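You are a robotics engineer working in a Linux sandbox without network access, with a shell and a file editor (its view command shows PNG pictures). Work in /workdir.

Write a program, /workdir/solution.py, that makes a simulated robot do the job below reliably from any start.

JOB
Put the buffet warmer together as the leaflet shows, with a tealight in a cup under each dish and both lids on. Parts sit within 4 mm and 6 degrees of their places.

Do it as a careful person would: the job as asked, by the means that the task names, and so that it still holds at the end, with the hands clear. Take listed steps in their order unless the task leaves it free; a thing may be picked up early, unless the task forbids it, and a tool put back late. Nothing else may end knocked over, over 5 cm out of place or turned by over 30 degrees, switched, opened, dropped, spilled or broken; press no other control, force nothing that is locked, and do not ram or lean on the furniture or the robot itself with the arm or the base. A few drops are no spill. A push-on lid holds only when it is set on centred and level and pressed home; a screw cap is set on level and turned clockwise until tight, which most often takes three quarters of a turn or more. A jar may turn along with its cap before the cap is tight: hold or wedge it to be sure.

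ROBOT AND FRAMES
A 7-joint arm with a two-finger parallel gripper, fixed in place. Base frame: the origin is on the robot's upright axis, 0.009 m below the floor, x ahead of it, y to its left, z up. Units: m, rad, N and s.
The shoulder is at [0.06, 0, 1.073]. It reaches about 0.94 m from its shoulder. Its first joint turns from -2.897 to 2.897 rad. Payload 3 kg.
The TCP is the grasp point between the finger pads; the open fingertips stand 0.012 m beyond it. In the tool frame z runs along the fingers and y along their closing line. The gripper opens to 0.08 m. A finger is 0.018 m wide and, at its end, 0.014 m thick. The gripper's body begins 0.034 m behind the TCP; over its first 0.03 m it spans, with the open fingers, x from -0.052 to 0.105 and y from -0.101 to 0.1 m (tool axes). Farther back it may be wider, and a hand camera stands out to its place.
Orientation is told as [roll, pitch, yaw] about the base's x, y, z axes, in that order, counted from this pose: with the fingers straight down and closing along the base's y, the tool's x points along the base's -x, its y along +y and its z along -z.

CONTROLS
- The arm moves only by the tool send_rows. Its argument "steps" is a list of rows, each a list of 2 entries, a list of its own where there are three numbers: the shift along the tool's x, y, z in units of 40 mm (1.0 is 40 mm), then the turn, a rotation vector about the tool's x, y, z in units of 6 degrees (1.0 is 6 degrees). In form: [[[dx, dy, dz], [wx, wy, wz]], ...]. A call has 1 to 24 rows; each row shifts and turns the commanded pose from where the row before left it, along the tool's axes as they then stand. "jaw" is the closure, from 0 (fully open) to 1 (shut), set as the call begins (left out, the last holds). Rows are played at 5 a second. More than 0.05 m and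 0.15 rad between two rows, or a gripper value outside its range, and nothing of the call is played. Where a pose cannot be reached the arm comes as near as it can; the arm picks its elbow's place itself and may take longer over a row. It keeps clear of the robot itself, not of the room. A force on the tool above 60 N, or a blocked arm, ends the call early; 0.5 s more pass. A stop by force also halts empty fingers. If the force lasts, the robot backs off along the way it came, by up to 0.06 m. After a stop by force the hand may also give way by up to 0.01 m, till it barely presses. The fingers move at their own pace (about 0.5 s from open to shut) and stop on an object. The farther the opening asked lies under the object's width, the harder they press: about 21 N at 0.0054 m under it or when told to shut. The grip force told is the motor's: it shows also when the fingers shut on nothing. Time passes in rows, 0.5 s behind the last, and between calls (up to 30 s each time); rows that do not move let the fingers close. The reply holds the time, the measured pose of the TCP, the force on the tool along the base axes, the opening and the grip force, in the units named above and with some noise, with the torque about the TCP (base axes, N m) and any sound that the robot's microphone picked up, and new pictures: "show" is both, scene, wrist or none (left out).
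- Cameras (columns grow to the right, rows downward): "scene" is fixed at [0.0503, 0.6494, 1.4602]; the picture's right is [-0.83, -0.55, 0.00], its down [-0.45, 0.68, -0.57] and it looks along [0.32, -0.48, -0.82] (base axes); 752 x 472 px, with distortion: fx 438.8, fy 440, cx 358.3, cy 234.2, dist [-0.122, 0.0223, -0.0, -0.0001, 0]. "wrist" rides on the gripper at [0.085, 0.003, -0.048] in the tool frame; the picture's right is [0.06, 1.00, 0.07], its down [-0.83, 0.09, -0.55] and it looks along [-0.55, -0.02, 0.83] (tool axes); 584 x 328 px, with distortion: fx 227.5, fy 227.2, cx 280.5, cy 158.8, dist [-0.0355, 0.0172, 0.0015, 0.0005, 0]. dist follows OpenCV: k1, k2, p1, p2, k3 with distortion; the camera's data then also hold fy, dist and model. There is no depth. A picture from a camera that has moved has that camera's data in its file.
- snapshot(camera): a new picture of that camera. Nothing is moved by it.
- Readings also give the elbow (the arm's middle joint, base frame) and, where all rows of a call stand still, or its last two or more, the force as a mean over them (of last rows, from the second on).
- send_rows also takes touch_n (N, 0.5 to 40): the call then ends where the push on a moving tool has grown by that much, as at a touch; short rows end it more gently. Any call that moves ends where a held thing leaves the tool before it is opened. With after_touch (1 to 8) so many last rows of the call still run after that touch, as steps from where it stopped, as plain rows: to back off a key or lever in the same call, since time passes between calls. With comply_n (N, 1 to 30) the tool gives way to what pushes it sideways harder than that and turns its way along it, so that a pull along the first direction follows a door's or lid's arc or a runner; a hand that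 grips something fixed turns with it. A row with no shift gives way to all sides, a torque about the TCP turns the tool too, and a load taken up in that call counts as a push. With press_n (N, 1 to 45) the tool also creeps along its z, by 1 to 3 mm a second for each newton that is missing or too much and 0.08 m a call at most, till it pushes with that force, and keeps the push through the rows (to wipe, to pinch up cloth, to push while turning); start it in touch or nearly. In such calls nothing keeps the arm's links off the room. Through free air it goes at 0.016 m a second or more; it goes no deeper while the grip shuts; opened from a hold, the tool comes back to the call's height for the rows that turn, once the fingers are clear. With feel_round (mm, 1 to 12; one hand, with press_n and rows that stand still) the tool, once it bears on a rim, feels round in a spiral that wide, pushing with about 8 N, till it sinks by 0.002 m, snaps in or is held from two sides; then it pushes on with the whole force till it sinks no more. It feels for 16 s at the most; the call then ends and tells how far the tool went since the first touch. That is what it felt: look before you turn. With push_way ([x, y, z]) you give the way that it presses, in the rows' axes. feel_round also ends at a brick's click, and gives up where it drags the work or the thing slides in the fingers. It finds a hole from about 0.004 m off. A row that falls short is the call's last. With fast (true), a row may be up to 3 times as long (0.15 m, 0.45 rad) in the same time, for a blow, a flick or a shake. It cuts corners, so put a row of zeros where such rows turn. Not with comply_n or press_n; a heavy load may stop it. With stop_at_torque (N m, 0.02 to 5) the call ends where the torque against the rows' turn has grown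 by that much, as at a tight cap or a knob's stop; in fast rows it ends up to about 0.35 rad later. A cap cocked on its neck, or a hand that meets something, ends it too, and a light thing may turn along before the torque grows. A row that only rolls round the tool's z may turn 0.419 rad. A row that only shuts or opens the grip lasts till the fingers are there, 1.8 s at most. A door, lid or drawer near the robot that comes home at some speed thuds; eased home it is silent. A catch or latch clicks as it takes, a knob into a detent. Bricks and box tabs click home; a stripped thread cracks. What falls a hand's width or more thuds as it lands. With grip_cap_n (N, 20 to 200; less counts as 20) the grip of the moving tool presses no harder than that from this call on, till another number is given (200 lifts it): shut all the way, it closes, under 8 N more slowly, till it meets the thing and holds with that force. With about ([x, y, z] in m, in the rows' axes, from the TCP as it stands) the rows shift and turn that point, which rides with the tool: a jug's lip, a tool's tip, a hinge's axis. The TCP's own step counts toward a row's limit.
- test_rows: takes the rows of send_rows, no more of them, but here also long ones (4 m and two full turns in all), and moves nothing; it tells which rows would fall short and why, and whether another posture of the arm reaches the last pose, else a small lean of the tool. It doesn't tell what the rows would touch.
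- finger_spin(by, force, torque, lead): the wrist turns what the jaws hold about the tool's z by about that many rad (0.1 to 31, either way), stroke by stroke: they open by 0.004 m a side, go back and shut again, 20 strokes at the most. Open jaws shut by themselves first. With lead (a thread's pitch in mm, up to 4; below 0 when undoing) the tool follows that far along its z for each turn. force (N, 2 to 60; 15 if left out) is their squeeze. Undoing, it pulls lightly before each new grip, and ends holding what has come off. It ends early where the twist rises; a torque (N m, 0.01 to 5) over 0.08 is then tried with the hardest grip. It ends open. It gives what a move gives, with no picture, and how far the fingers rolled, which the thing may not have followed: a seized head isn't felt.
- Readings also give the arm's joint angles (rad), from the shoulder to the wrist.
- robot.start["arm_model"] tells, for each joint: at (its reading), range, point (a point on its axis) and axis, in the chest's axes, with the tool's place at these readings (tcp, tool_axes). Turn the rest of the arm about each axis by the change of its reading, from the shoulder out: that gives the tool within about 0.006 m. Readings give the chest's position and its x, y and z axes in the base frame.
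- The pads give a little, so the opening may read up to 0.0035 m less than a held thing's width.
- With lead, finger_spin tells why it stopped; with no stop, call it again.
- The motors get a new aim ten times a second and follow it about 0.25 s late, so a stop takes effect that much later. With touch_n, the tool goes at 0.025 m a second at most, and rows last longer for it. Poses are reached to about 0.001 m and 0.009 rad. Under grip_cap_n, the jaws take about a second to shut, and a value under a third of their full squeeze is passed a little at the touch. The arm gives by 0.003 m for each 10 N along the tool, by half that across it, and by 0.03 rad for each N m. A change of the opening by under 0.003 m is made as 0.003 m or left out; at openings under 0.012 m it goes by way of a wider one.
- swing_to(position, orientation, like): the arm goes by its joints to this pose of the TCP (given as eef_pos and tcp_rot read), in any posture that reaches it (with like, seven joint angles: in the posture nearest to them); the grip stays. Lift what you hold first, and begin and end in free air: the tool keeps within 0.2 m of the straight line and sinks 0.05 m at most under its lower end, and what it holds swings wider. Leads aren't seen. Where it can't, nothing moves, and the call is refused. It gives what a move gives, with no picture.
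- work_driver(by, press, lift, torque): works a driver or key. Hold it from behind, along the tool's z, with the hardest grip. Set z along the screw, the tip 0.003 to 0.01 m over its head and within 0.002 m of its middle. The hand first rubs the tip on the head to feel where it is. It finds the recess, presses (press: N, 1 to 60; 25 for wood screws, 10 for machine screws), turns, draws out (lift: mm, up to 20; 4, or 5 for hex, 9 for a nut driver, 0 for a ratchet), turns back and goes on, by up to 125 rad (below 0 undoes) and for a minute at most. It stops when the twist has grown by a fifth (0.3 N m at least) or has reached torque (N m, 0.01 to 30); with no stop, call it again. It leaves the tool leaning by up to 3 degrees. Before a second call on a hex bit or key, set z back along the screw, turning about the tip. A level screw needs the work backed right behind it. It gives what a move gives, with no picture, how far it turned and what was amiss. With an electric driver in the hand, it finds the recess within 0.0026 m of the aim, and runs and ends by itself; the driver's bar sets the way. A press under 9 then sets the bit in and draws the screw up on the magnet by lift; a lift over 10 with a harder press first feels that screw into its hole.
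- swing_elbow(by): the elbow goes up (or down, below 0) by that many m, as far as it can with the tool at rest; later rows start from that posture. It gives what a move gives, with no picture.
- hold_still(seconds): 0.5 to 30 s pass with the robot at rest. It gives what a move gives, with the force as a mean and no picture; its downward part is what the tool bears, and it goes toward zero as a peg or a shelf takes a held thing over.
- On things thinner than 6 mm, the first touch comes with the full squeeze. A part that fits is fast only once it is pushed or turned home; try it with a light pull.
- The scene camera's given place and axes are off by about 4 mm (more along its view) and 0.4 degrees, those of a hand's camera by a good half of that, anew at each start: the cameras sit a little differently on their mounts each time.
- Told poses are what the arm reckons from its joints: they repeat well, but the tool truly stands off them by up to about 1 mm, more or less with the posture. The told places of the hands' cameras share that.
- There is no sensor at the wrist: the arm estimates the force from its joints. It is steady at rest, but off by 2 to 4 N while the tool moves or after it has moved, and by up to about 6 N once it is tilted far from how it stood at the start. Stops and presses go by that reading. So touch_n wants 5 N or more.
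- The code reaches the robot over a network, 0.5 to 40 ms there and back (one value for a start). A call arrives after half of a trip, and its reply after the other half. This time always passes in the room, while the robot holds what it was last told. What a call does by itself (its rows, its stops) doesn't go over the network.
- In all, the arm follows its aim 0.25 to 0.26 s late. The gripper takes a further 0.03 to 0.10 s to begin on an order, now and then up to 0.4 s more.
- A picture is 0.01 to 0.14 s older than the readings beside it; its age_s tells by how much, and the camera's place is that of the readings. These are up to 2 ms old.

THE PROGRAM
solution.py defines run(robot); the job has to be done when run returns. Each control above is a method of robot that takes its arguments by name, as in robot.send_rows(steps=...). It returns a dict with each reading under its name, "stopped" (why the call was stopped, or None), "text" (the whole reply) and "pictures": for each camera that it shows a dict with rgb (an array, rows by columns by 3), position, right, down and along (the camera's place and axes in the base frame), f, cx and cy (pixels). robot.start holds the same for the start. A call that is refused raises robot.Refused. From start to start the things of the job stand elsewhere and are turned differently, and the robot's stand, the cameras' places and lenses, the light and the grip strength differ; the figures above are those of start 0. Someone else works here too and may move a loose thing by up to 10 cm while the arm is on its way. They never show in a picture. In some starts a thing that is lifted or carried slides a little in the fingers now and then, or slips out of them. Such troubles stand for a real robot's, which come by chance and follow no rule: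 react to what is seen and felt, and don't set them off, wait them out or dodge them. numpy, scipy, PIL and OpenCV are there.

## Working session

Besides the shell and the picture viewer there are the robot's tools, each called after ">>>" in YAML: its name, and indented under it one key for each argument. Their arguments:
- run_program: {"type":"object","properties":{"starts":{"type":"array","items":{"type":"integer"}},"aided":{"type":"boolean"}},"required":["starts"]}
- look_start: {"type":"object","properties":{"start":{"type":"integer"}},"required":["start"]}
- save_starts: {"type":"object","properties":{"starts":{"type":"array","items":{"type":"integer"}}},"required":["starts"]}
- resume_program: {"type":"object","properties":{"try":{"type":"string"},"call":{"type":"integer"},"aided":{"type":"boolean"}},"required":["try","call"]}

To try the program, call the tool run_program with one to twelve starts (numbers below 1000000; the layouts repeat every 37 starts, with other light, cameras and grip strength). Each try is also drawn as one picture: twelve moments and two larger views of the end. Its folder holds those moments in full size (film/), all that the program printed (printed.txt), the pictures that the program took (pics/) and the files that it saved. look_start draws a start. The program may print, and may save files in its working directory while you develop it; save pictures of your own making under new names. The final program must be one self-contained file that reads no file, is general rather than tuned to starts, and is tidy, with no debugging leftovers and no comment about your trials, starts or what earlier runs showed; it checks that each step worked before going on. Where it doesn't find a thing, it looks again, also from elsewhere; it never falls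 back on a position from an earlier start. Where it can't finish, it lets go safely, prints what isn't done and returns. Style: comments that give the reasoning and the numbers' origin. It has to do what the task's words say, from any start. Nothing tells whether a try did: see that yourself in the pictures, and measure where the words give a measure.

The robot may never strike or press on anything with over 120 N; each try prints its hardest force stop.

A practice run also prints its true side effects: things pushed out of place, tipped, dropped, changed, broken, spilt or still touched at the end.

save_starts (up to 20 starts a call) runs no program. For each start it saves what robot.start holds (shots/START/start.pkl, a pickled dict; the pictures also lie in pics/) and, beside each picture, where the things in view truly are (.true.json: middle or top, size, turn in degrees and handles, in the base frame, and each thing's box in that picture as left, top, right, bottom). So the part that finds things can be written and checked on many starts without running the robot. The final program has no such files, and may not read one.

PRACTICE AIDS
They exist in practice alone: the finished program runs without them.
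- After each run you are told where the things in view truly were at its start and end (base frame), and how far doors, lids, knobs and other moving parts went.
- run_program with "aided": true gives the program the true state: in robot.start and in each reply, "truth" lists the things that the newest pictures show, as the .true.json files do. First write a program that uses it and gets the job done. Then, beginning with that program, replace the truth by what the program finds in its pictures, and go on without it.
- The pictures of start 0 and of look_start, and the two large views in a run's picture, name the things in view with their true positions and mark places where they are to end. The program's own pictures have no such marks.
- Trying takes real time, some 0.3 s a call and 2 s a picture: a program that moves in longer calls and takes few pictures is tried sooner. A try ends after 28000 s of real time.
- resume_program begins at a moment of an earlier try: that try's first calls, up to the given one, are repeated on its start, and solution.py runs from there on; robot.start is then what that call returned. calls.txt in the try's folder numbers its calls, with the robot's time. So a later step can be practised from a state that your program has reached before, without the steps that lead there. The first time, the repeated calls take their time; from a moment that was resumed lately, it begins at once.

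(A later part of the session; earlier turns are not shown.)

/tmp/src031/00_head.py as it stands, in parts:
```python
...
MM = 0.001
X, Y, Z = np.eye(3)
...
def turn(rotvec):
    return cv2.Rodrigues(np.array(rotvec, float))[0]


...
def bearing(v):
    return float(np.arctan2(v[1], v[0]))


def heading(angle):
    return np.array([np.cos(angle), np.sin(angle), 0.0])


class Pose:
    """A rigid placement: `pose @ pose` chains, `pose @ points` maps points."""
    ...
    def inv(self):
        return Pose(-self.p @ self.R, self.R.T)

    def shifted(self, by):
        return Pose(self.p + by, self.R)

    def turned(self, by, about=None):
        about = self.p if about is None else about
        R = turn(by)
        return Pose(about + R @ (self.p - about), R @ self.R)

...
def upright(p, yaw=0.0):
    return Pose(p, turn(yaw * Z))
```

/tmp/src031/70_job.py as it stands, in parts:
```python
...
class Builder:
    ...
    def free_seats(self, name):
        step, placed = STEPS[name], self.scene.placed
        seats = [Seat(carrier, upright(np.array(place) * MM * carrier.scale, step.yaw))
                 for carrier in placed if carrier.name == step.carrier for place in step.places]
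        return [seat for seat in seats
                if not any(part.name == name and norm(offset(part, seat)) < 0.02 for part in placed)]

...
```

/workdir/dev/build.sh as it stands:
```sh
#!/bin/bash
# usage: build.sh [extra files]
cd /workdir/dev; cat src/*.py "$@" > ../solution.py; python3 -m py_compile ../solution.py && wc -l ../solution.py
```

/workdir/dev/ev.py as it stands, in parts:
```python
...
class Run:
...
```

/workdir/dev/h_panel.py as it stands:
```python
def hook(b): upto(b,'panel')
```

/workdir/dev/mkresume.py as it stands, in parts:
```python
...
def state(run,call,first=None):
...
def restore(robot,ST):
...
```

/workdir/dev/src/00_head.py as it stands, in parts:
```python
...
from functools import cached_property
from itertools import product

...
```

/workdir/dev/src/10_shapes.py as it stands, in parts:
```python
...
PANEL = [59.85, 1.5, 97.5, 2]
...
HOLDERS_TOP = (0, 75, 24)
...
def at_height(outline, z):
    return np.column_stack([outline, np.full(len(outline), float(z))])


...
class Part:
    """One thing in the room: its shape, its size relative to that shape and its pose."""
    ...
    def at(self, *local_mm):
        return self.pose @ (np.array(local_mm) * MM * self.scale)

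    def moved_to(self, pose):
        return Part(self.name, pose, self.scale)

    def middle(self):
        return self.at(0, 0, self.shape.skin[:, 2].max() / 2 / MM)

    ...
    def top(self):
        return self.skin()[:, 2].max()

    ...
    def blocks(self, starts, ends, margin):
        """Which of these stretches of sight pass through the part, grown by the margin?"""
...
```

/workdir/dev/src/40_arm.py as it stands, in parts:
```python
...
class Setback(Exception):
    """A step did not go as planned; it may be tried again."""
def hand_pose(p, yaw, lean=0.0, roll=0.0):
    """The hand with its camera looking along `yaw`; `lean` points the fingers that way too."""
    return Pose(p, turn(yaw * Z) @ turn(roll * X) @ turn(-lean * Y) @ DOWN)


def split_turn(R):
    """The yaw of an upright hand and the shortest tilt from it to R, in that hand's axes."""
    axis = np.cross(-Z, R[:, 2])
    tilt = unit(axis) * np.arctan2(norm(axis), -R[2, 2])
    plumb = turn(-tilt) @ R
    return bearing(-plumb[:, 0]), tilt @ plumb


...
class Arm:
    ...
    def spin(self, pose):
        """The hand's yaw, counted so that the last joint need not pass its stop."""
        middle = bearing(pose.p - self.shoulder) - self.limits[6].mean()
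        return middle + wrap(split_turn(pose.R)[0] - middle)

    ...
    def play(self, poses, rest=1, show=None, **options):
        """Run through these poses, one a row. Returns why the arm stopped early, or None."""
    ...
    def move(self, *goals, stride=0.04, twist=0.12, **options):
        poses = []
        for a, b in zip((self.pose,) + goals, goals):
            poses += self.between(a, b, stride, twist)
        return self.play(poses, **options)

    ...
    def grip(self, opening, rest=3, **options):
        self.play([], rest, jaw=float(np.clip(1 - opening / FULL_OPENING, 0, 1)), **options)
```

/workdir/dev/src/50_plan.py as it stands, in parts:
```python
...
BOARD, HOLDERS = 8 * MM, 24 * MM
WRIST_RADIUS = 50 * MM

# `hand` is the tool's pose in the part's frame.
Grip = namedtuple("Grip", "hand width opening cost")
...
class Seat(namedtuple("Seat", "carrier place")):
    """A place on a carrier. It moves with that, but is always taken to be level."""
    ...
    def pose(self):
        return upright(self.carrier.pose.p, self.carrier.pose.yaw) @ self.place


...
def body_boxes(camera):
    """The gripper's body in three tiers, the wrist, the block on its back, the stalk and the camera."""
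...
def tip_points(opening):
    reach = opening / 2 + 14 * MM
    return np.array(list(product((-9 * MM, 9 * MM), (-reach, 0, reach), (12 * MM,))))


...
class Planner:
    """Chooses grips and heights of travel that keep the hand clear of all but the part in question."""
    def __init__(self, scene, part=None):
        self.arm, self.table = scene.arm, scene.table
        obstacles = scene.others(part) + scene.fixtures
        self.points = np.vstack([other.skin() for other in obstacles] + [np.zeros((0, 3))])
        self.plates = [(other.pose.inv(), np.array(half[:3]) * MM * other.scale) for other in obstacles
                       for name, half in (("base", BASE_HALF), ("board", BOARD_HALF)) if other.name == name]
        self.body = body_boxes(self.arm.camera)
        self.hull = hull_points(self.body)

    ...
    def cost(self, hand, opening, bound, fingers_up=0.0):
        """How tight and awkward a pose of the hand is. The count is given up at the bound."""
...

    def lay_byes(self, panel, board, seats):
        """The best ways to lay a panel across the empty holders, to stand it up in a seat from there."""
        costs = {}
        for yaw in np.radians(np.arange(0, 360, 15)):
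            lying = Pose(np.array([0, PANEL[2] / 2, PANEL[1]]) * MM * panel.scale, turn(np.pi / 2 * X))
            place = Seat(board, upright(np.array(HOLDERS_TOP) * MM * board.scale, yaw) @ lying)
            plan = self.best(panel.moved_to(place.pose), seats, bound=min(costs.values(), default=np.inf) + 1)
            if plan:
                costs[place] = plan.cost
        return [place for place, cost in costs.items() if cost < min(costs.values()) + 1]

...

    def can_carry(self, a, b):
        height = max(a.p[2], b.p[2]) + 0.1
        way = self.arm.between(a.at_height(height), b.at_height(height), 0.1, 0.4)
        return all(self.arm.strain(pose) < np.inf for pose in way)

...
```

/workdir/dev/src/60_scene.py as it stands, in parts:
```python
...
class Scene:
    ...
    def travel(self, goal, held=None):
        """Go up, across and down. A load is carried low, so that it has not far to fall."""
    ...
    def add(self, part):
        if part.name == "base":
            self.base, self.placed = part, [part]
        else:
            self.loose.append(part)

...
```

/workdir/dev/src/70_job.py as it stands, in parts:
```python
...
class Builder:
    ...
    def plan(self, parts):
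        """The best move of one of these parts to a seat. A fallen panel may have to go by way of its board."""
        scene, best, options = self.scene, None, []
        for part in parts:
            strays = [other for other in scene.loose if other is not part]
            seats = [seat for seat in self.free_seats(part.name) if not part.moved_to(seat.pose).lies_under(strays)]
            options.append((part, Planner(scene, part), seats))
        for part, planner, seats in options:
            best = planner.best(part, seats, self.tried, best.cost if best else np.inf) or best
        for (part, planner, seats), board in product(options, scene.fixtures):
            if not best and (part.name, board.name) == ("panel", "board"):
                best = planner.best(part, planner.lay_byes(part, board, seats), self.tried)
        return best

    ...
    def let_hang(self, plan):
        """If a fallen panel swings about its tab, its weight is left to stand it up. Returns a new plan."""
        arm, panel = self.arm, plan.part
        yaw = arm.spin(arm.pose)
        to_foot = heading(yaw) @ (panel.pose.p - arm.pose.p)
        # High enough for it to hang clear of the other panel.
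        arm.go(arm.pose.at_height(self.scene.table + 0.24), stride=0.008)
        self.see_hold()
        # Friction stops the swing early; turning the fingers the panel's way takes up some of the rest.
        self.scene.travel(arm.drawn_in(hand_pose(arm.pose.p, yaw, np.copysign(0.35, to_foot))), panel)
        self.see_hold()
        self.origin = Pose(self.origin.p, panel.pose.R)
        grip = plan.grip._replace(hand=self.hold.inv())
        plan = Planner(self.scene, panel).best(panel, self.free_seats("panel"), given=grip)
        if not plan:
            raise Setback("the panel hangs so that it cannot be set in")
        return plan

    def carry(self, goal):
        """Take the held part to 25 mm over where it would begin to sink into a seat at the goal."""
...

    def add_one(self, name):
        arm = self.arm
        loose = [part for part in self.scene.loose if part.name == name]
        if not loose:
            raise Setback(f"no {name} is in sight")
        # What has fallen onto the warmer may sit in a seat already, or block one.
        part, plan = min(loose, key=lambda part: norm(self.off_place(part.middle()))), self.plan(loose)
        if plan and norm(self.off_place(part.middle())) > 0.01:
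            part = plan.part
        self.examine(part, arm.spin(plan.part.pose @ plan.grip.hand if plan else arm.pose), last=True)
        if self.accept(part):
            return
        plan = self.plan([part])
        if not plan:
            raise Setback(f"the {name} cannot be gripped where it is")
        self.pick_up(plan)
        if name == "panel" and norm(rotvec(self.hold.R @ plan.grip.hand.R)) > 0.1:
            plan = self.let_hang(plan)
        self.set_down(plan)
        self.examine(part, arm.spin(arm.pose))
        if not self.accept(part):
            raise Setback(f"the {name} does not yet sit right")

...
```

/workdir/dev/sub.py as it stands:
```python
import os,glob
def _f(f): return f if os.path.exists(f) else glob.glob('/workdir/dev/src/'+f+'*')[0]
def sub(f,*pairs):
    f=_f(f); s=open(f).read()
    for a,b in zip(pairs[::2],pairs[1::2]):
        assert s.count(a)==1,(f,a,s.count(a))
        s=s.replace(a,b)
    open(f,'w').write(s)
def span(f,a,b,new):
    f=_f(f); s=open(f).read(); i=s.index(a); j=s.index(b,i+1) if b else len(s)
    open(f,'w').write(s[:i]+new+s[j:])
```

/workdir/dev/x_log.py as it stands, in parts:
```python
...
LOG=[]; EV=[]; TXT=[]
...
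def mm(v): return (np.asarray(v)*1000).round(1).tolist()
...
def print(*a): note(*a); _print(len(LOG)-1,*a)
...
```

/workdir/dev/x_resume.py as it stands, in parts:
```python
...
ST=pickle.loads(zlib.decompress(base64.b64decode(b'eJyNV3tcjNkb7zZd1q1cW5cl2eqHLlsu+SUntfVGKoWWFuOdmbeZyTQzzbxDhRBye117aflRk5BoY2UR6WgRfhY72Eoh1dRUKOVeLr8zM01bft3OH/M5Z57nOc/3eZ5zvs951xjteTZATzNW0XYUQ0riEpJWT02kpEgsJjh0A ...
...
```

```bash
cd /workdir/dev; cp /tmp/t.py t43.py; python3 t43.py 033_start93 260
```

```text
['board', 'leaflet'] [0.8201 0.2587 0.744 ] 1
9 4.196542024612427
6.216008901596069
0.03 305 1 0 [] None
0.03 310 1 0 [] None
0.03 315 1 0 [] None
0.05 305 1 0 [] None
0.05 310 1 0 [] None
0.05 315 2 0 [] None
0.08 305 6 0 [] None
0.08 310 0 0 [] None
0.08 315 0 0 [] None
0.12 305 0 0 [] None
0.12 310 0 0 [] None
0.12 315 0 0 [] None
[0.9101 0.227  0.7515] 55.0 strain inf [ 0.34  1.45  0.    0.47 -0.33  2.13 -0.38] -0.271 head -1.5 body 0 fing 28.4
[0.9096 0.2266 0.7518] 50.0 strain inf [ 0.34  1.44  0.    0.47 -0.3   2.05 -0.37] -0.254 head -1.6 body 0 fing 28.2
[0.9092 0.2262 0.752 ] 45.0 strain inf [ 0.33  1.44  0.    0.47 -0.28  1.97 -0.36] -0.236 head -1.6 body 0 fing 28.2
[0.9089 0.226  0.7521] 40.0 strain inf [ 0.32  1.43  0.    0.47 -0.25  1.9  -0.36] -0.218 head -1.7 body 0 fing 28.2
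[0.909  0.2261 0.752 ] 35.0 strain inf [ 0.32  1.43  0.    0.47 -0.22  1.82 -0.36] -0.200 head -1.8 body 0 fing 28.2
[0.9118 0.2283 0.7487] 5.0 strain inf [ 0.27  1.45  0.    0.47 -0.04  1.3  -0.4 ] -0.098 head -2.8 body 0 fing 28.2
[0.9095 0.2265 0.7514] -15.0 strain inf [ 0.24  1.5   0.    0.47  0.13  0.94 -0.51] -0.039 head -1.3 body 10 fing 29.2
[0.9069 0.2243 0.7523] -35.0 strain inf [ 0.24  1.58  0.    0.47  0.46  0.58 -0.77] -0.001 head -1.5 body 0 fing 32.4
[0.9101 0.227  0.7515] -55.0 strain inf [ 0.34  1.45  0.    0.47 -0.33  2.13 -3.52] -0.271 head -1.5 body 0 fing 28.4
[0.9096 0.2266 0.7518] -50.0 strain inf [ 0.34  1.44  0.    0.47 -0.3   2.05 -3.51] -0.254 head -1.6 body 0 fing 28.2
[0.9092 0.2262 0.752 ] -45.0 strain inf [ 0.33  1.44  0.    0.47 -0.28  1.97 -3.51] -0.236 head -1.6 body 0 fing 28.2
[0.9089 0.226  0.7521] -40.0 strain inf [ 0.32  1.43  0.    0.47 -0.25  1.9  -3.5 ] -0.218 head -1.7 body 0 fing 28.2
[0.909  0.2261 0.752 ] -35.0 strain inf [ 0.32  1.43  0.    0.47 -0.22  1.82 -3.5 ] -0.200 head -1.8 body 0 fing 28.2
[0.9118 0.2283 0.7487] -5.0 strain inf [ 0.27  1.45  0.    0.47 -0.04  1.3  -3.55] -0.098 head -2.8 body 0 fing 28.2
[0.9095 0.2265 0.7514] 15.0 strain inf [ 0.24  1.5   0.    0.47  0.13  0.94 -3.65] -0.039 head -1.3 body 10 fing 29.2
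[0.9069 0.2243 0.7523] 35.0 strain inf [ 0.24  1.58  0.    0.47  0.46  0.58 -3.91] -0.001 head -1.5 body 20 fing 32.4
[0.87   0.2759 0.7513] 55.0 strain inf [ 0.4   1.45  0.    0.47 -0.28  2.14 -0.32] -0.252 head -1.8 body 0 fing 0.0
[0.8696 0.2755 0.7515] 50.0 strain inf [ 0.39  1.45  0.    0.47 -0.26  2.06 -0.31] -0.234 head -1.9 body 0 fing 0.0
[0.8691 0.2752 0.7517] 45.0 strain inf [ 0.39  1.44  0.    0.47 -0.23  1.99 -0.31] -0.216 head -1.9 body 0 fing 0.0
[0.8688 0.2749 0.7518] 40.0 strain inf [ 0.38  1.43  0.    0.47 -0.21  1.91 -0.3 ] -0.198 head -2.0 body 0 fing 0.0
[0.8689 0.275  0.7517] 35.0 strain inf [ 0.38  1.43  0.    0.47 -0.19  1.83 -0.3 ] -0.179 head -2.1 body 0 fing 0.0
[0.8717 0.2773 0.7484] 5.0 strain inf [ 0.34  1.46  0.    0.47 -0.04  1.3  -0.34] -0.075 head -3.1 body 0 fing 0.0
[0.8694 0.2754 0.7511] -15.0 strain inf [ 0.31  1.51  0.    0.47  0.11  0.92 -0.43] -0.014 head -1.6 body 0 fing 0.0
[0.8668 0.2733 0.752 ] -35.0 strain 0.00034135953496906466 [ 0.34  1.32  0.    0.96  0.61  0.35 -0.87] 0.021 head -1.8 body 0 fing 0.0
[0.87   0.2759 0.7513] -55.0 strain inf [ 0.4   1.45  0.    0.47 -0.28  2.14 -3.46] -0.252 head -1.8 body 0 fing 0.0
[0.8696 0.2755 0.7515] -50.0 strain inf [ 0.39  1.45  0.    0.47 -0.26  2.06 -3.45] -0.234 head -1.9 body 0 fing 0.0
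[0.8691 0.2752 0.7517] -45.0 strain inf [ 0.39  1.44  0.    0.47 -0.23  1.99 -3.45] -0.216 head -1.9 body 0 fing 0.0
[0.8688 0.2749 0.7518] -40.0 strain inf [ 0.38  1.43  0.    0.47 -0.21  1.91 -3.44] -0.198 head -2.0 body 0 fing 0.0
[0.8689 0.275  0.7517] -35.0 strain inf [ 0.38  1.43  0.    0.47 -0.19  1.83 -3.44] -0.179 head -2.1 body 0 fing 0.0
[0.8717 0.2773 0.7484] -5.0 strain inf [ 0.34  1.46  0.    0.47 -0.04  1.3  -3.48] -0.075 head -3.1 body 0 fing 0.0
[0.8694 0.2754 0.7511] 15.0 strain inf [ 0.31  1.51  0.    0.47  0.11  0.92 -3.57] -0.014 head -1.6 body 0 fing 0.0
[0.8668 0.2733 0.752 ] 35.0 strain inf [0.34 1.32 0.   0.96 0.61 0.35 2.27] 0.021 head -1.8 body 2 fing 0.0
[-141, -126, -111, -96, -66, -51, 174, -171, -156]
```

```bash
cd /workdir/dev; cat > h_drag.py <<'E'
def hook(b):
    s,arm=b.scene,b.arm; p=[p for p in s.loose if p.name=='panel'][0]
    def tell(w):
        arm.play([],2,show='both'); print(w,mm(arm.pose.p),arm.force,[(t['centre'],t['yaw'],t['tilt']) for t in arm.reply['truth'] if t['name']=='side panel' and t['tilt']>45 or 'leaflet' in t['name'] and w=='end'])
    out=bearing(p.pose.R[:,2]); hand=hand_pose(np.zeros(3),out,0.5)
    hand=hand.shifted(p.at(0,0,35)-hand@(MM*(12*Z-9*np.sign(hand.R[2,0])*X)))
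    arm.grip(.04); s.travel(hand.shifted(.015*Z)); arm.move(hand.shifted(-.003*Z),stride=.0015,touch_n=6); tell('touch')
    def pull(goal): print(arm.move(goal,stride=.005,twist=.04,press_n=8,push_way=(-Z@arm.pose.R).tolist()))
    pull(arm.pose.shifted(.05*heading(np.radians(308)))); tell('a')
    pull(arm.pose.shifted(.085*heading(np.radians(308)))); tell('b')
    pull(arm.pose.shifted(.1*heading(np.radians(240)))); tell('c')
    pull(arm.pose.turned(.9*Z)); tell('d')
    arm.move(arm.pose.shifted(.1*Z)); tell('end')
E
python3 mkresume.py 033_start93 260; ./build.sh x_log.py x_resume.py h_drag.py
```

```text
2116 ../solution.py
```

>>> resume_program:
  try: "033_start93"
  call: 260
  aided: true

```text
start 93: the program ran to its end; ended at 558 s after 17 calls; force stops 0; side effects: none; picture: runs/034_start93/film.png
truly, at the start (base frame, m): warmer base middle [0.586, 0.429, 0.75], turned -56.0 degrees; top frame middle [0.451, 0.314, 0.752], turned -45.0 degrees; side panel middle [0.744, 0.202, 0.796], turned 132.0 degrees; burner cup middle [0.571, 0.18, 0.751], turned -87.0 degrees; tealight middle [0.822, 0.141, 0.749], turned -18.0 degrees; small steel dish middle [0.207, 0.694, 0.769], turned 115.0 degrees; small steel lid middle [0.345, 0.718, 0.761], turned 115.0 degrees; side panel middle [0.765, 0.212, 0.796], turned 131.0 degrees; burner cup middle [0.682, 0.052, 0.752], turned 0.0 degrees; tealight middle [0.747, 0.089, 0.753], turned -21.0 degrees; small steel dish middle [0.437, 0.584, 0.769], turned 105.0 degrees; small steel lid middle [0.288, 0.529, 0.761], turned -152.0 degrees; serving board middle [0.342, 0.627, 0.742], turned -62.0 degrees
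truly, at the end (base frame, m): warmer base middle [0.586, 0.429, 0.75], turned -56.0 degrees; top frame middle [0.451, 0.314, 0.752], turned -45.0 degrees; side panel middle [0.65, 0.335, 0.797], turned -146.0 degrees; burner cup middle [0.557, 0.473, 0.754], turned 33.0 degrees; tealight middle [0.557, 0.473, 0.761], turned 96.0 degrees; small steel dish middle [0.207, 0.694, 0.769], turned 115.0 degrees; small steel lid middle [0.345, 0.718, 0.761], turned 115.0 degrees; side panel middle [0.845, 0.068, 0.739], turned 167.0 degrees; burner cup middle [0.615, 0.386, 0.754], turned 83.0 degrees; tealight middle [0.616, 0.385, 0.761], turned 67.0 degrees; small steel dish middle [0.437, 0.584, 0.769], turned 105.0 degrees; small steel lid middle [0.288, 0.529, 0.761], turned -152.0 degrees; slotted board middle [0.695, 0.169, 0.749], turned -51.0 degrees; buffet warmer leaflet middle [0.824, 0.507, 0.87], turned -55.0 degrees
6 touch [808.8, 248.4, 761.5] [0.3 0.9 1.6] [([0.821, 0.258, 0.743], 129.0, 95)]
7 None
8 a [840.5, 210.0, 761.3] [-0.7  0.2  9.1] [([0.852, 0.22, 0.743], 129.0, 95)]
9 None
10 b [891.4, 142.3, 755.6] [-0.9 -0.2  5. ] [([0.903, 0.154, 0.739], 130.0, 90)]
11 None
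12 c [842.9, 56.2, 755.7] [-0.3  1.2  8.2] [([0.855, 0.068, 0.739], 130.0, 90)]
13 None
14 d [843.0, 54.6, 755.5] [-1.7  1.   7.9] [([0.846, 0.068, 0.739], 167.0, 90)]
16 end [842.1, 55.4, 851.1] [-0.8 -0.1  0.1] [([0.845, 0.068, 0.739], 167.0, 90), ([0.824, 0.507, 0.87], -55.0, 0)]
17 c 0,1,z17 -1,-0,z17|t 0,1,z25 0,0,z25|p -0,0,z63 330,13,z1t90|f 20,-176,z15|d -378,-166,z33 -159,-37,z33|l -321,-38,z25 -196,-191,z25
```

```bash
cd /workdir/dev; cat > /tmp/e.py <<'E'
from sub import *
span('50','    def lay_byes(self','    def can_carry(','''    def lay_byes(self, panel, seats):
        """The best ways to lay a panel across the empty holders, to stand it up in a seat from there."""
        costs = {}
        lying = Pose(np.array([0, PANEL[2] / 2, PANEL[1]]) * MM * panel.scale, turn(np.pi / 2 * X))
        for board, yaw in product(self.boards, np.radians(np.arange(0, 360, 15))):
            place = Seat(board, upright(np.array(HOLDERS_TOP) * MM * board.scale, yaw) @ lying)
            plan = self.best(panel.moved_to(place.pose), seats, bound=min(costs.values(), default=np.inf) + 1)
            if plan:
                costs[place] = plan.cost
        return [place for place, cost in costs.items() if cost < min(costs.values()) + 1]

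    def pull(self, panel, seats):
        """Poses of the hand, if any, that drag a fallen panel the shortest way to where it can be gripped.

        The search goes breadth first, in steps of 20 mm and 20 degrees along the panel's own sides.
        """
        seats = seats + self.lay_byes(panel, seats)
        start = upright(panel.middle(), bearing(panel.pose.R[:, 2]))
        # The fingertips' lowest edges press on both sides of the panel's middle.
        hands = [hand_pose(np.zeros(3), yaw, lean) @ Pose(-MM * (9 * np.sign(lean) * X + 12 * Z))
                 for lean in (0, 0.5, -0.5) for yaw in np.radians(np.arange(0, 360, 30))]
        queue, seen = [((0, 0, 0), [], hands)], {(0, 0, 0)}
        for cell, track, hands in islice(queue, 600):
            place = start @ upright((20 * MM * cell[0], 20 * MM * cell[1], 0), np.radians(20 * cell[2]))
            moved = panel.moved_to(place @ start.inv() @ panel.pose)
            # Whatever would come to be over the panel is in its way. A graze only turns it aside.
            if track and moved.blocks(self.points - 2 * MM * Z, self.points - Z, 0).sum() > 3:
                continue
            hands = [hand for hand in hands if self.cost(place @ hand, PULL_OPENING, 3) < np.inf]
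            if hands and track and self.best(moved, seats):
                return [stop @ hands[0] for stop in track + [place]]
            for step in (X, Y, Z, -X, -Y, -Z) if hands else ():
                if tuple(cell + step) not in seen:
                    seen.add(tuple(cell + step))
                    queue.append((tuple(cell + step), track + [place], hands))
        return []

''')
sub('50','''        self.body = body_boxes(self.arm.camera)
''','''        self.boards = [other for other in scene.fixtures if other.name == "board"]
        self.body = body_boxes(self.arm.camera)
''','''WRIST_RADIUS = 50 * MM
''','''WRIST_RADIUS = 50 * MM
PULL_OPENING = 40 * MM      # fingers this far apart can turn a flat panel that they press on
''')
sub('00','from itertools import product','from itertools import islice, product')
sub('70','''        for (part, planner, seats), board in product(options, scene.fixtures):
            if not best and (part.name, board.name) == ("panel", "board"):
                best = planner.best(part, planner.lay_byes(part, board, seats), self.tried)
''','''        for part, planner, seats in options:
            if not best and part.name == "panel":
                best = planner.best(part, planner.lay_byes(part, seats), self.tried)
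''','''        if not plan:
            raise Setback(f"the {name} cannot be gripped where it is")
''','''        if not plan:
            if name == "panel" and part.top() < self.scene.table + 0.04:
                self.drag(part)
            raise Setback(f"the {name} could not be gripped where it was")
''','''    def add_one(self, name):
''','''    def drag(self, panel):
        """Slide a flat panel into reach under the fingertips, whose pads hold it better than the table does."""
        arm = self.arm
        path = Planner(self.scene, panel).pull(panel, self.free_seats("panel"))
        if path:
            arm.grip(PULL_OPENING)
            self.scene.travel(path[0].shifted(20 * MM * Z))
            arm.move(path[0].shifted(-3 * MM * Z), stride=1.5 * MM, touch_n=6)
            for goal in path[1:]:
                down = (-Z @ arm.pose.R).tolist()
                if arm.move(goal.at_height(arm.pose.p[2]), stride=5 * MM, twist=0.04, press_n=8, push_way=down):
                    break
            panel.pose = arm.pose @ path[0].inv() @ panel.pose
            self.spot = panel.middle()

    def add_one(self, name):
''')
E
PYTHONPATH=. python3 /tmp/e.py; cat > t42.py <<'E'
from mkresume import *
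import time
run,call=sys.argv[1],int(sys.argv[2]); ST=state(run,call,*sys.argv[3:]); R=Run(run)
b=restore(types.SimpleNamespace(start=R.LOG[call][2]),ST); s=b.scene
p=[p for p in s.loose if p.name=='panel'][0]; pl=Planner(s,p); t=time.time()
for h in pl.pull(p,b.free_seats('panel')): print(h.p,s.arm.spin(h),split_turn(h.R)[1],(h@tip_points(0))[:,2].min())
print(p.middle(),time.time()-t)
E
python3 t42.py 033_start93 260
```

```text
[0.8209 0.2607 0.7589] -1.9319821910311108 [-0.   0.5  0. ] 0.7440241070579348
[0.8201 0.2609 0.7589] -1.5829163406322446 [0.  0.5 0. ] 0.7440241070579348
[0.8201 0.2587 0.744 ] 4.9436116218566895
```

```bash
cd /workdir/dev; cat > /tmp/e.py <<'E'
from sub import *
span('50','        queue, seen = [((0, 0, 0), [], hands)]','    def can_carry(','''        # A graze of 4 mm only turns the panel aside.
        core = Part("panel", panel.pose @ Pose(4 * MM * Z), panel.scale * (1 - 4 / PANEL[0]))
        queue, seen = [((0, 0, 0), [], dict.fromkeys(hands, 0))], {(0, 0, 0)}
        for cell, track, costs in islice(queue, 600):
            place = start @ upright((20 * MM * cell[0], 20 * MM * cell[1], 0), np.radians(20 * cell[2]))
            motion = place @ start.inv()
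            # Whatever would come to be over the panel is in its way.
            if track and core.moved_to(motion @ core.pose).blocks(self.points - MM * Z, self.points - Z, 0).any():
                continue
            costs = {hand: max(cost, self.cost(place @ hand, PULL_OPENING, 3)) for hand, cost in costs.items()}
            costs = {hand: cost for hand, cost in costs.items() if cost < np.inf}
            if costs and track and self.best(panel.moved_to(motion @ panel.pose), seats):
                return [stop @ min(costs, key=costs.get) for stop in track + [place]]
            for step in (X, Y, Z, -X, -Y, -Z) if costs else ():
                if tuple(cell + step) not in seen:
                    seen.add(tuple(cell + step))
                    queue.append((tuple(cell + step), track + [place], costs))
        return []

''')
E
PYTHONPATH=. python3 /tmp/e.py; python3 t42.py 033_start93 260
```

```text
[0.8201 0.2587 0.744 ] 4.66882061958313
```

```bash
cd /workdir/dev; cat > /tmp/e.py <<'E'
from sub import *
sub('50','''            if track and core.moved_to(motion @ core.pose).blocks(self.points - MM * Z, self.points - Z, 0).any():
''','''            if track and core.blocks(*(motion.inv() @ (self.points - low * Z) for low in (3 * MM, 1)), 0).any():
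''')
E
PYTHONPATH=. python3 /tmp/e.py; python3 t42.py 033_start93 260
```

```text
[0.8222 0.2591 0.7589] 3.304005564951878 [ 0.   0.5 -0. ] 0.7440241070579348
[0.8349 0.2436 0.7589] 3.304005564951878 [ 0.   0.5 -0. ] 0.7440241070579348
[0.8476 0.2281 0.7589] 3.3040055649518782 [ 0.   0.5 -0. ] 0.7440241070579348
[0.8602 0.2126 0.7589] 3.3040055649518774 [ 0.   0.5 -0. ] 0.7440241070579348
[0.8602 0.2119 0.7589] 2.9549397145530127 [0.  0.5 0. ] 0.7440241070579348
[0.8201 0.2587 0.744 ] 6.6556220054626465
```

```bash
cd /workdir/dev; echo "def hook(b): upto(b,'panel',8)" > h_panel.py; python3 mkresume.py 033_start93 260; ./build.sh x_log.py x_resume.py h_panel.py
```

```text
2130 ../solution.py
```

>>> resume_program:
  try: "033_start93"
  call: 260
  aided: true

```text
start 93: the program ran to its end; ended at 989 s after 216 calls; force stops 0; side effects: none; picture: runs/035_start93/film.png
truly, at the start (base frame, m): warmer base middle [0.586, 0.429, 0.75], turned -56.0 degrees; top frame middle [0.451, 0.314, 0.752], turned -45.0 degrees; side panel middle [0.744, 0.202, 0.796], turned 132.0 degrees; burner cup middle [0.571, 0.18, 0.751], turned -87.0 degrees; tealight middle [0.822, 0.141, 0.749], turned -18.0 degrees; small steel dish middle [0.207, 0.694, 0.769], turned 115.0 degrees; small steel lid middle [0.345, 0.718, 0.761], turned 115.0 degrees; side panel middle [0.765, 0.212, 0.796], turned 131.0 degrees; burner cup middle [0.682, 0.052, 0.752], turned 0.0 degrees; tealight middle [0.747, 0.089, 0.753], turned -21.0 degrees; small steel dish middle [0.437, 0.584, 0.769], turned 105.0 degrees; small steel lid middle [0.288, 0.529, 0.761], turned -152.0 degrees; serving board middle [0.342, 0.627, 0.742], turned -62.0 degrees
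truly, at the end (base frame, m): warmer base middle [0.586, 0.429, 0.75], turned -56.0 degrees; top frame middle [0.451, 0.314, 0.752], turned -45.0 degrees; side panel middle [0.65, 0.335, 0.797], turned -146.0 degrees; burner cup middle [0.557, 0.472, 0.754], turned 33.0 degrees; tealight middle [0.557, 0.472, 0.761], turned 96.0 degrees; small steel dish middle [0.207, 0.694, 0.769], turned 115.0 degrees; small steel lid middle [0.345, 0.718, 0.761], turned 115.0 degrees; side panel middle [0.522, 0.523, 0.797], turned -146.0 degrees; burner cup middle [0.616, 0.385, 0.754], turned 83.0 degrees; tealight middle [0.616, 0.385, 0.761], turned 67.0 degrees; small steel dish middle [0.437, 0.584, 0.769], turned 105.0 degrees; small steel lid middle [0.288, 0.529, 0.761], turned -152.0 degrees; serving board middle [0.342, 0.627, 0.742], turned -62.0 degrees; buffet warmer leaflet middle [0.822, 0.506, 0.87], turned -55.0 degrees; slotted board middle [0.685, 0.17, 0.749], turned -51.0 degrees
32 Setback: the panel could not be gripped where it was.
56 Setback: the panel could not be gripped where it was.
102 Setback: the panel hangs so that it cannot be set in.
134 Setback: the part slipped out of the fingers.
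216 c 1,0,z17 0,0,z17|t 1,0,z25 0,0,z25|p -0,0,z63 0,-0,z63|f 20,-176,z15|d -378,-166,z33 -159,-37,z33|l -321,-38,z25 -196,-191,z25
```

```bash
cd /workdir/dev; cut -c1-175 ../runs/035_start93/notes.txt | head -70
```

```text
  0   seat cup [1.1, -0.5, 0.1] tilt 0.0 yaw -26.6
  0   seat cup [-0.4, -0.9, 0.0] tilt 0.0 yaw 1.7
  0   seat tealight [-0.5, -0.6, 0.1] tilt 0.0 yaw -2.1
  0   seat tealight [0.4, 0.1, 0.0] tilt 0.0 yaw -30.2
  0   seat panel [-0.9, 0.6, 0.3] tilt 1.0 yaw 0.1
  2 STOCK
 14 track base 4 0.62 [0.9, -0.7, -0.0] err [-0.3, -0.3, 0.8] tilt 0.1/0
 14 track base 4 0.61 [2.2, 1.4, -0.0] err [1.9, 1.1, 0.8] tilt 0.1/0
 14 track panel 4 0.80 [-2.9, -1.9, -0.0] err [-0.1, 0.2, 0.3] tilt 0.3/0
 14 stock: missing [] [] 2s
 23 track base 2 0.61 [1.7, 1.6, -0.0] err [3.5, 2.7, 0.7] tilt 0.1/0
 23 track panel 2 0.70 [-0.0, -0.0, 0.0] err [0.4, 0.2, 0.9] tilt 95.1/95
 28    send_rows stopped in row 17: the force on the tool changed by as much as was ask [0.8226, 0.2579, 0.7609] [-0.4, 0.5, 1.4] 0.04
 32 Setback: the panel could not be gripped where it was.
 34 STOCK
 43 track panel 4 0.64 [0.3, -0.1, -0.0] err [0.7, -0.6, 0.3] tilt 1.2/0
 43 track panel 4 0.85 [-1.4, -6.8, -1.9] err [0.4, -0.1, 0.8] tilt 95.0/95
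 43 stock: missing [] [] 1s
 49 track panel 2 0.89 [0.0, -0.0, 0.0] err [0.4, -0.2, 0.9] tilt 95.0/95
 54    send_rows stopped in row 17: the force on the tool changed by as much as was ask [0.8551, 0.2138, 0.7608] [-0.4, 0.2, 1.7] 0.04
 56 Setback: the panel could not be gripped where it was.
 58 STOCK
 70 track panel 4 0.77 [4.0, -4.4, -2.3] err [0.3, 0.0, 0.6] tilt 94.6/95
 70 stock: missing [] [] 1s
 75 track base 2 0.84 [-3.9, -3.0, 0.0] err [-0.4, -0.3, 0.7] tilt 0.1/0
 75 track panel 2 0.85 [4.1, 3.1, -0.0] err [0.2, 0.4, 0.3] tilt 0.3/0
 75 track panel 2 0.86 [0.0, 0.2, 0.0] err [0.4, 0.6, 0.3] tilt 0.2/0
 82 track panel 2 0.94 [0.0, -0.0, 0.0] err [0.3, 0.2, 0.9] tilt 94.5/95
 82 PICK panel cost 7.61 [-31.6, 12.8, 93.6] lean [  0. 130.  -0.] q [ 0.21  1.47  0.    0.71  0.17  0.35 -3.37] ('board', 0)
 86 track panel 1 0.65 [0.1, 0.0, -0.0] err [0.4, 0.1, 0.9] tilt 94.5/95
 94   held 0.0192 48.8 [ 0.185  1.466  0.045  0.716  0.082  0.344 -3.339]
 96   in hand panel [2.4, 0.3, 0.6] [-0.3 -9.2  0. ] foot [11.6, -0.0, -11.4] 0.0192 err [1.0, 0.2, 8.8] tilt 103.8/95 before err [-0.5, -0.1, 0.8] tilt 94.6/95
 99   in hand panel [-2.5, -0.1, 0.2] [-0.1  6.9 -0. ] foot [-9.5, -0.1, 8.9] 0.0192 err [0.3, -0.1, 5.6] tilt 96.9/90 before err [1.7, 0.3, 12.4] tilt 103.8/90
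102   in hand panel [-0.4, 0.1, -1.0] [-0.1  5.1 -0. ] foot [-4.8, 0.1, 6.2] 0.0192 err [1.8, 0.5, 1.3] tilt 147.5/146 before err [4.4, 1.5, 3.2] tilt 152.6/146
102 Setback: the panel hangs so that it cannot be set in.
106    send_rows stopped in row 14: the held thing left the tool; the commanded pose is [0.7736, 0.1447, 0.7745] [0.3, 0.0, 0.7] 0.0
110 STOCK
120 track panel 4 0.14 [0.0, 0.0, 0.0] err [56.2, 17.5, 57.1] tilt 147.2/90
120 stock: missing [] [('panel', 'err [0.8, -0.2, -0.5] tilt 90.3/90')] 5s
125 track panel 2 0.96 [-0.0, 0.0, -0.0] err [0.7, -0.2, 0.1] tilt 90.0/90
125 PICK panel cost 7.97 [31.6, 12.7, 95.5] lean [  0. -60.   0.] q [0.23 1.31 0.   0.71 0.11 1.64 0.2 ] ('base', 0)
130 track panel 1 0.92 [0.1, 0.6, 0.0] err [0.8, 0.3, 0.1] tilt 90.0/90
133   held 0.0192 49.2 [ 0.384  1.358 -0.398  0.668  0.478  1.688  0.105]
134    send_rows stopped in row 5: the held thing left the tool; the commanded pose is  [0.7204, 0.1795, 0.7829] [-1.3, -0.2, -0.3] 0.0
134 Setback: the part slipped out of the fingers.
136 STOCK
145 track panel 4 0.54 [0.0, 0.0, 0.0] err [-1.0, 0.5, 22.6] tilt 90.0/90
145 stock: missing [] [('panel', 'err [0.4, -0.5, -0.9] tilt 90.1/90')] 6s
150 track base 2 0.61 [0.4, -0.3, -0.0] err [0.3, -0.5, 0.6] tilt 0.1/0
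150 track panel 2 0.98 [0.0, -0.0, 0.0] err [0.3, -0.7, -0.4] tilt 90.2/90
150 PICK panel cost 9.80 [31.6, 12.7, 95.5] lean [  0. -60.   0.] q [0.23 1.33 0.   0.68 0.11 1.65 0.19] ('base', 0)
155 track panel 1 0.81 [0.3, 0.3, 0.1] err [0.6, -0.4, -0.3] tilt 90.2/90
163   held 0.0192 48.8 [ 0.417  1.37  -0.487  0.672  0.559  1.698  0.063]
165   in hand panel [2.1, 0.4, -1.5] [-0.5 -1.2  0.1] foot [1.0, 1.0, 0.4] 0.0192 err [-0.4, 0.2, 1.0] tilt 89.1/90 before err [0.6, -0.5, -0.2] tilt 90.2/90
170   in hand panel [-0.3, -0.2, 0.5] [-0.2  0.1  0. ] foot [-0.2, 0.1, 0.5] 0.0192 err [0.7, -0.4, -0.7] tilt 0.2/1 before err [1.0, -1.0, -0.6] tilt 0.1/1
173   down True [0.4, 0.2, -0.9] [-1.4 -0.3 -0.3]
182 track panel 2 0.73 [-1.7, 0.5, 0.6] err [-0.2, -0.4, -0.1] tilt 2.3/2
182   seat panel [-0.8, -1.8, -0.0] tilt 2.3 yaw -0.2
187 track panel 2 0.76 [-0.1, -0.2, 0.7] err [-0.3, -0.6, 0.6] tilt 2.5/2
187 PICK panel cost 0.09 [0.0, 0.0, 76.2] lean [0. 0. 0.] q [ 0.86  0.78  0.    1.56 -0.06  0.81  0.3 ] ('base', 0)
191 track panel 1 0.88 [-0.3, 0.1, 0.0] err [-0.6, -0.5, 0.6] tilt 2.5/2
199   held 0.0028 49.0 [ 1.365  0.904 -0.627  1.545  0.572  0.899 -0.037]
213 track panel 2 0.72 [0.3, 0.2, -1.2] err [0.3, -0.5, 0.6] tilt 0.1/0
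216 c 1,0,z17 0,0,z17|t 1,0,z25 0,0,z25|p -0,0,z63 0,-0,z63|f 20,-176,z15|d -378,-166,z33 -159,-37,z33|l -321,-38,z25 -196,-191,z25
```

```bash
cd /workdir/dev; ls; wc -l src/*.py; cat build.sh; ls ../runs | tail -20
```

```text
build.sh
crops.py
dims.py
ev.py
explib.py
faces.pkl
h_all.py
h_drag.py
h_layby.py
h_light.py
h_one.py
h_panel.py
h_regrip.py
hist.py
lib.py
mkresume.py
montage.py
ref.pkl
show.py
slides.py
src
sub.py
t1.py
t10.py
t10b.py
t11.py
t12.py
t13.py
t14.py
t15.py
t16.py
t17.py
t18.py
t19.py
t2.py
t20.py
t21.py
t22.py
t23.py
t24.py
t25.py
t26.py
t27.py
t28.py
t29.py
t3.py
t30.py
t31.py
t32.py
t33.py
t34.py
t35.py
t36.py
t37.py
t38.py
t39.py
t4.py
t40.py
t41.py
t42.py
t43.py
t5.py
t6.py
t7.py
t8.py
t9.py
v1.py
v2.py
v3.py
vis.py
x_common.py
x_fresh.py
x_hold.py
x_log.py
x_man.py
x_resume.py
x_survey.py
   97 src/00_head.py
  303 src/10_shapes.py
  291 src/20_vision.py
   99 src/30_search.py
  190 src/40_arm.py
  308 src/50_plan.py
  312 src/60_scene.py
  426 src/70_job.py
 2026 total
#!/bin/bash
# usage: build.sh [extra files]
cd /workdir/dev; cat src/*.py "$@" > ../solution.py; python3 -m py_compile ../solution.py && wc -l ../solution.py
031_start83
031_start84
031_start85
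031_start86
031_start87
032_start81
033_start111
033_start112
033_start113
033_start114
033_start115
033_start116
033_start88
033_start89
033_start90
033_start91
033_start92
033_start93
034_start93
035_start93
```

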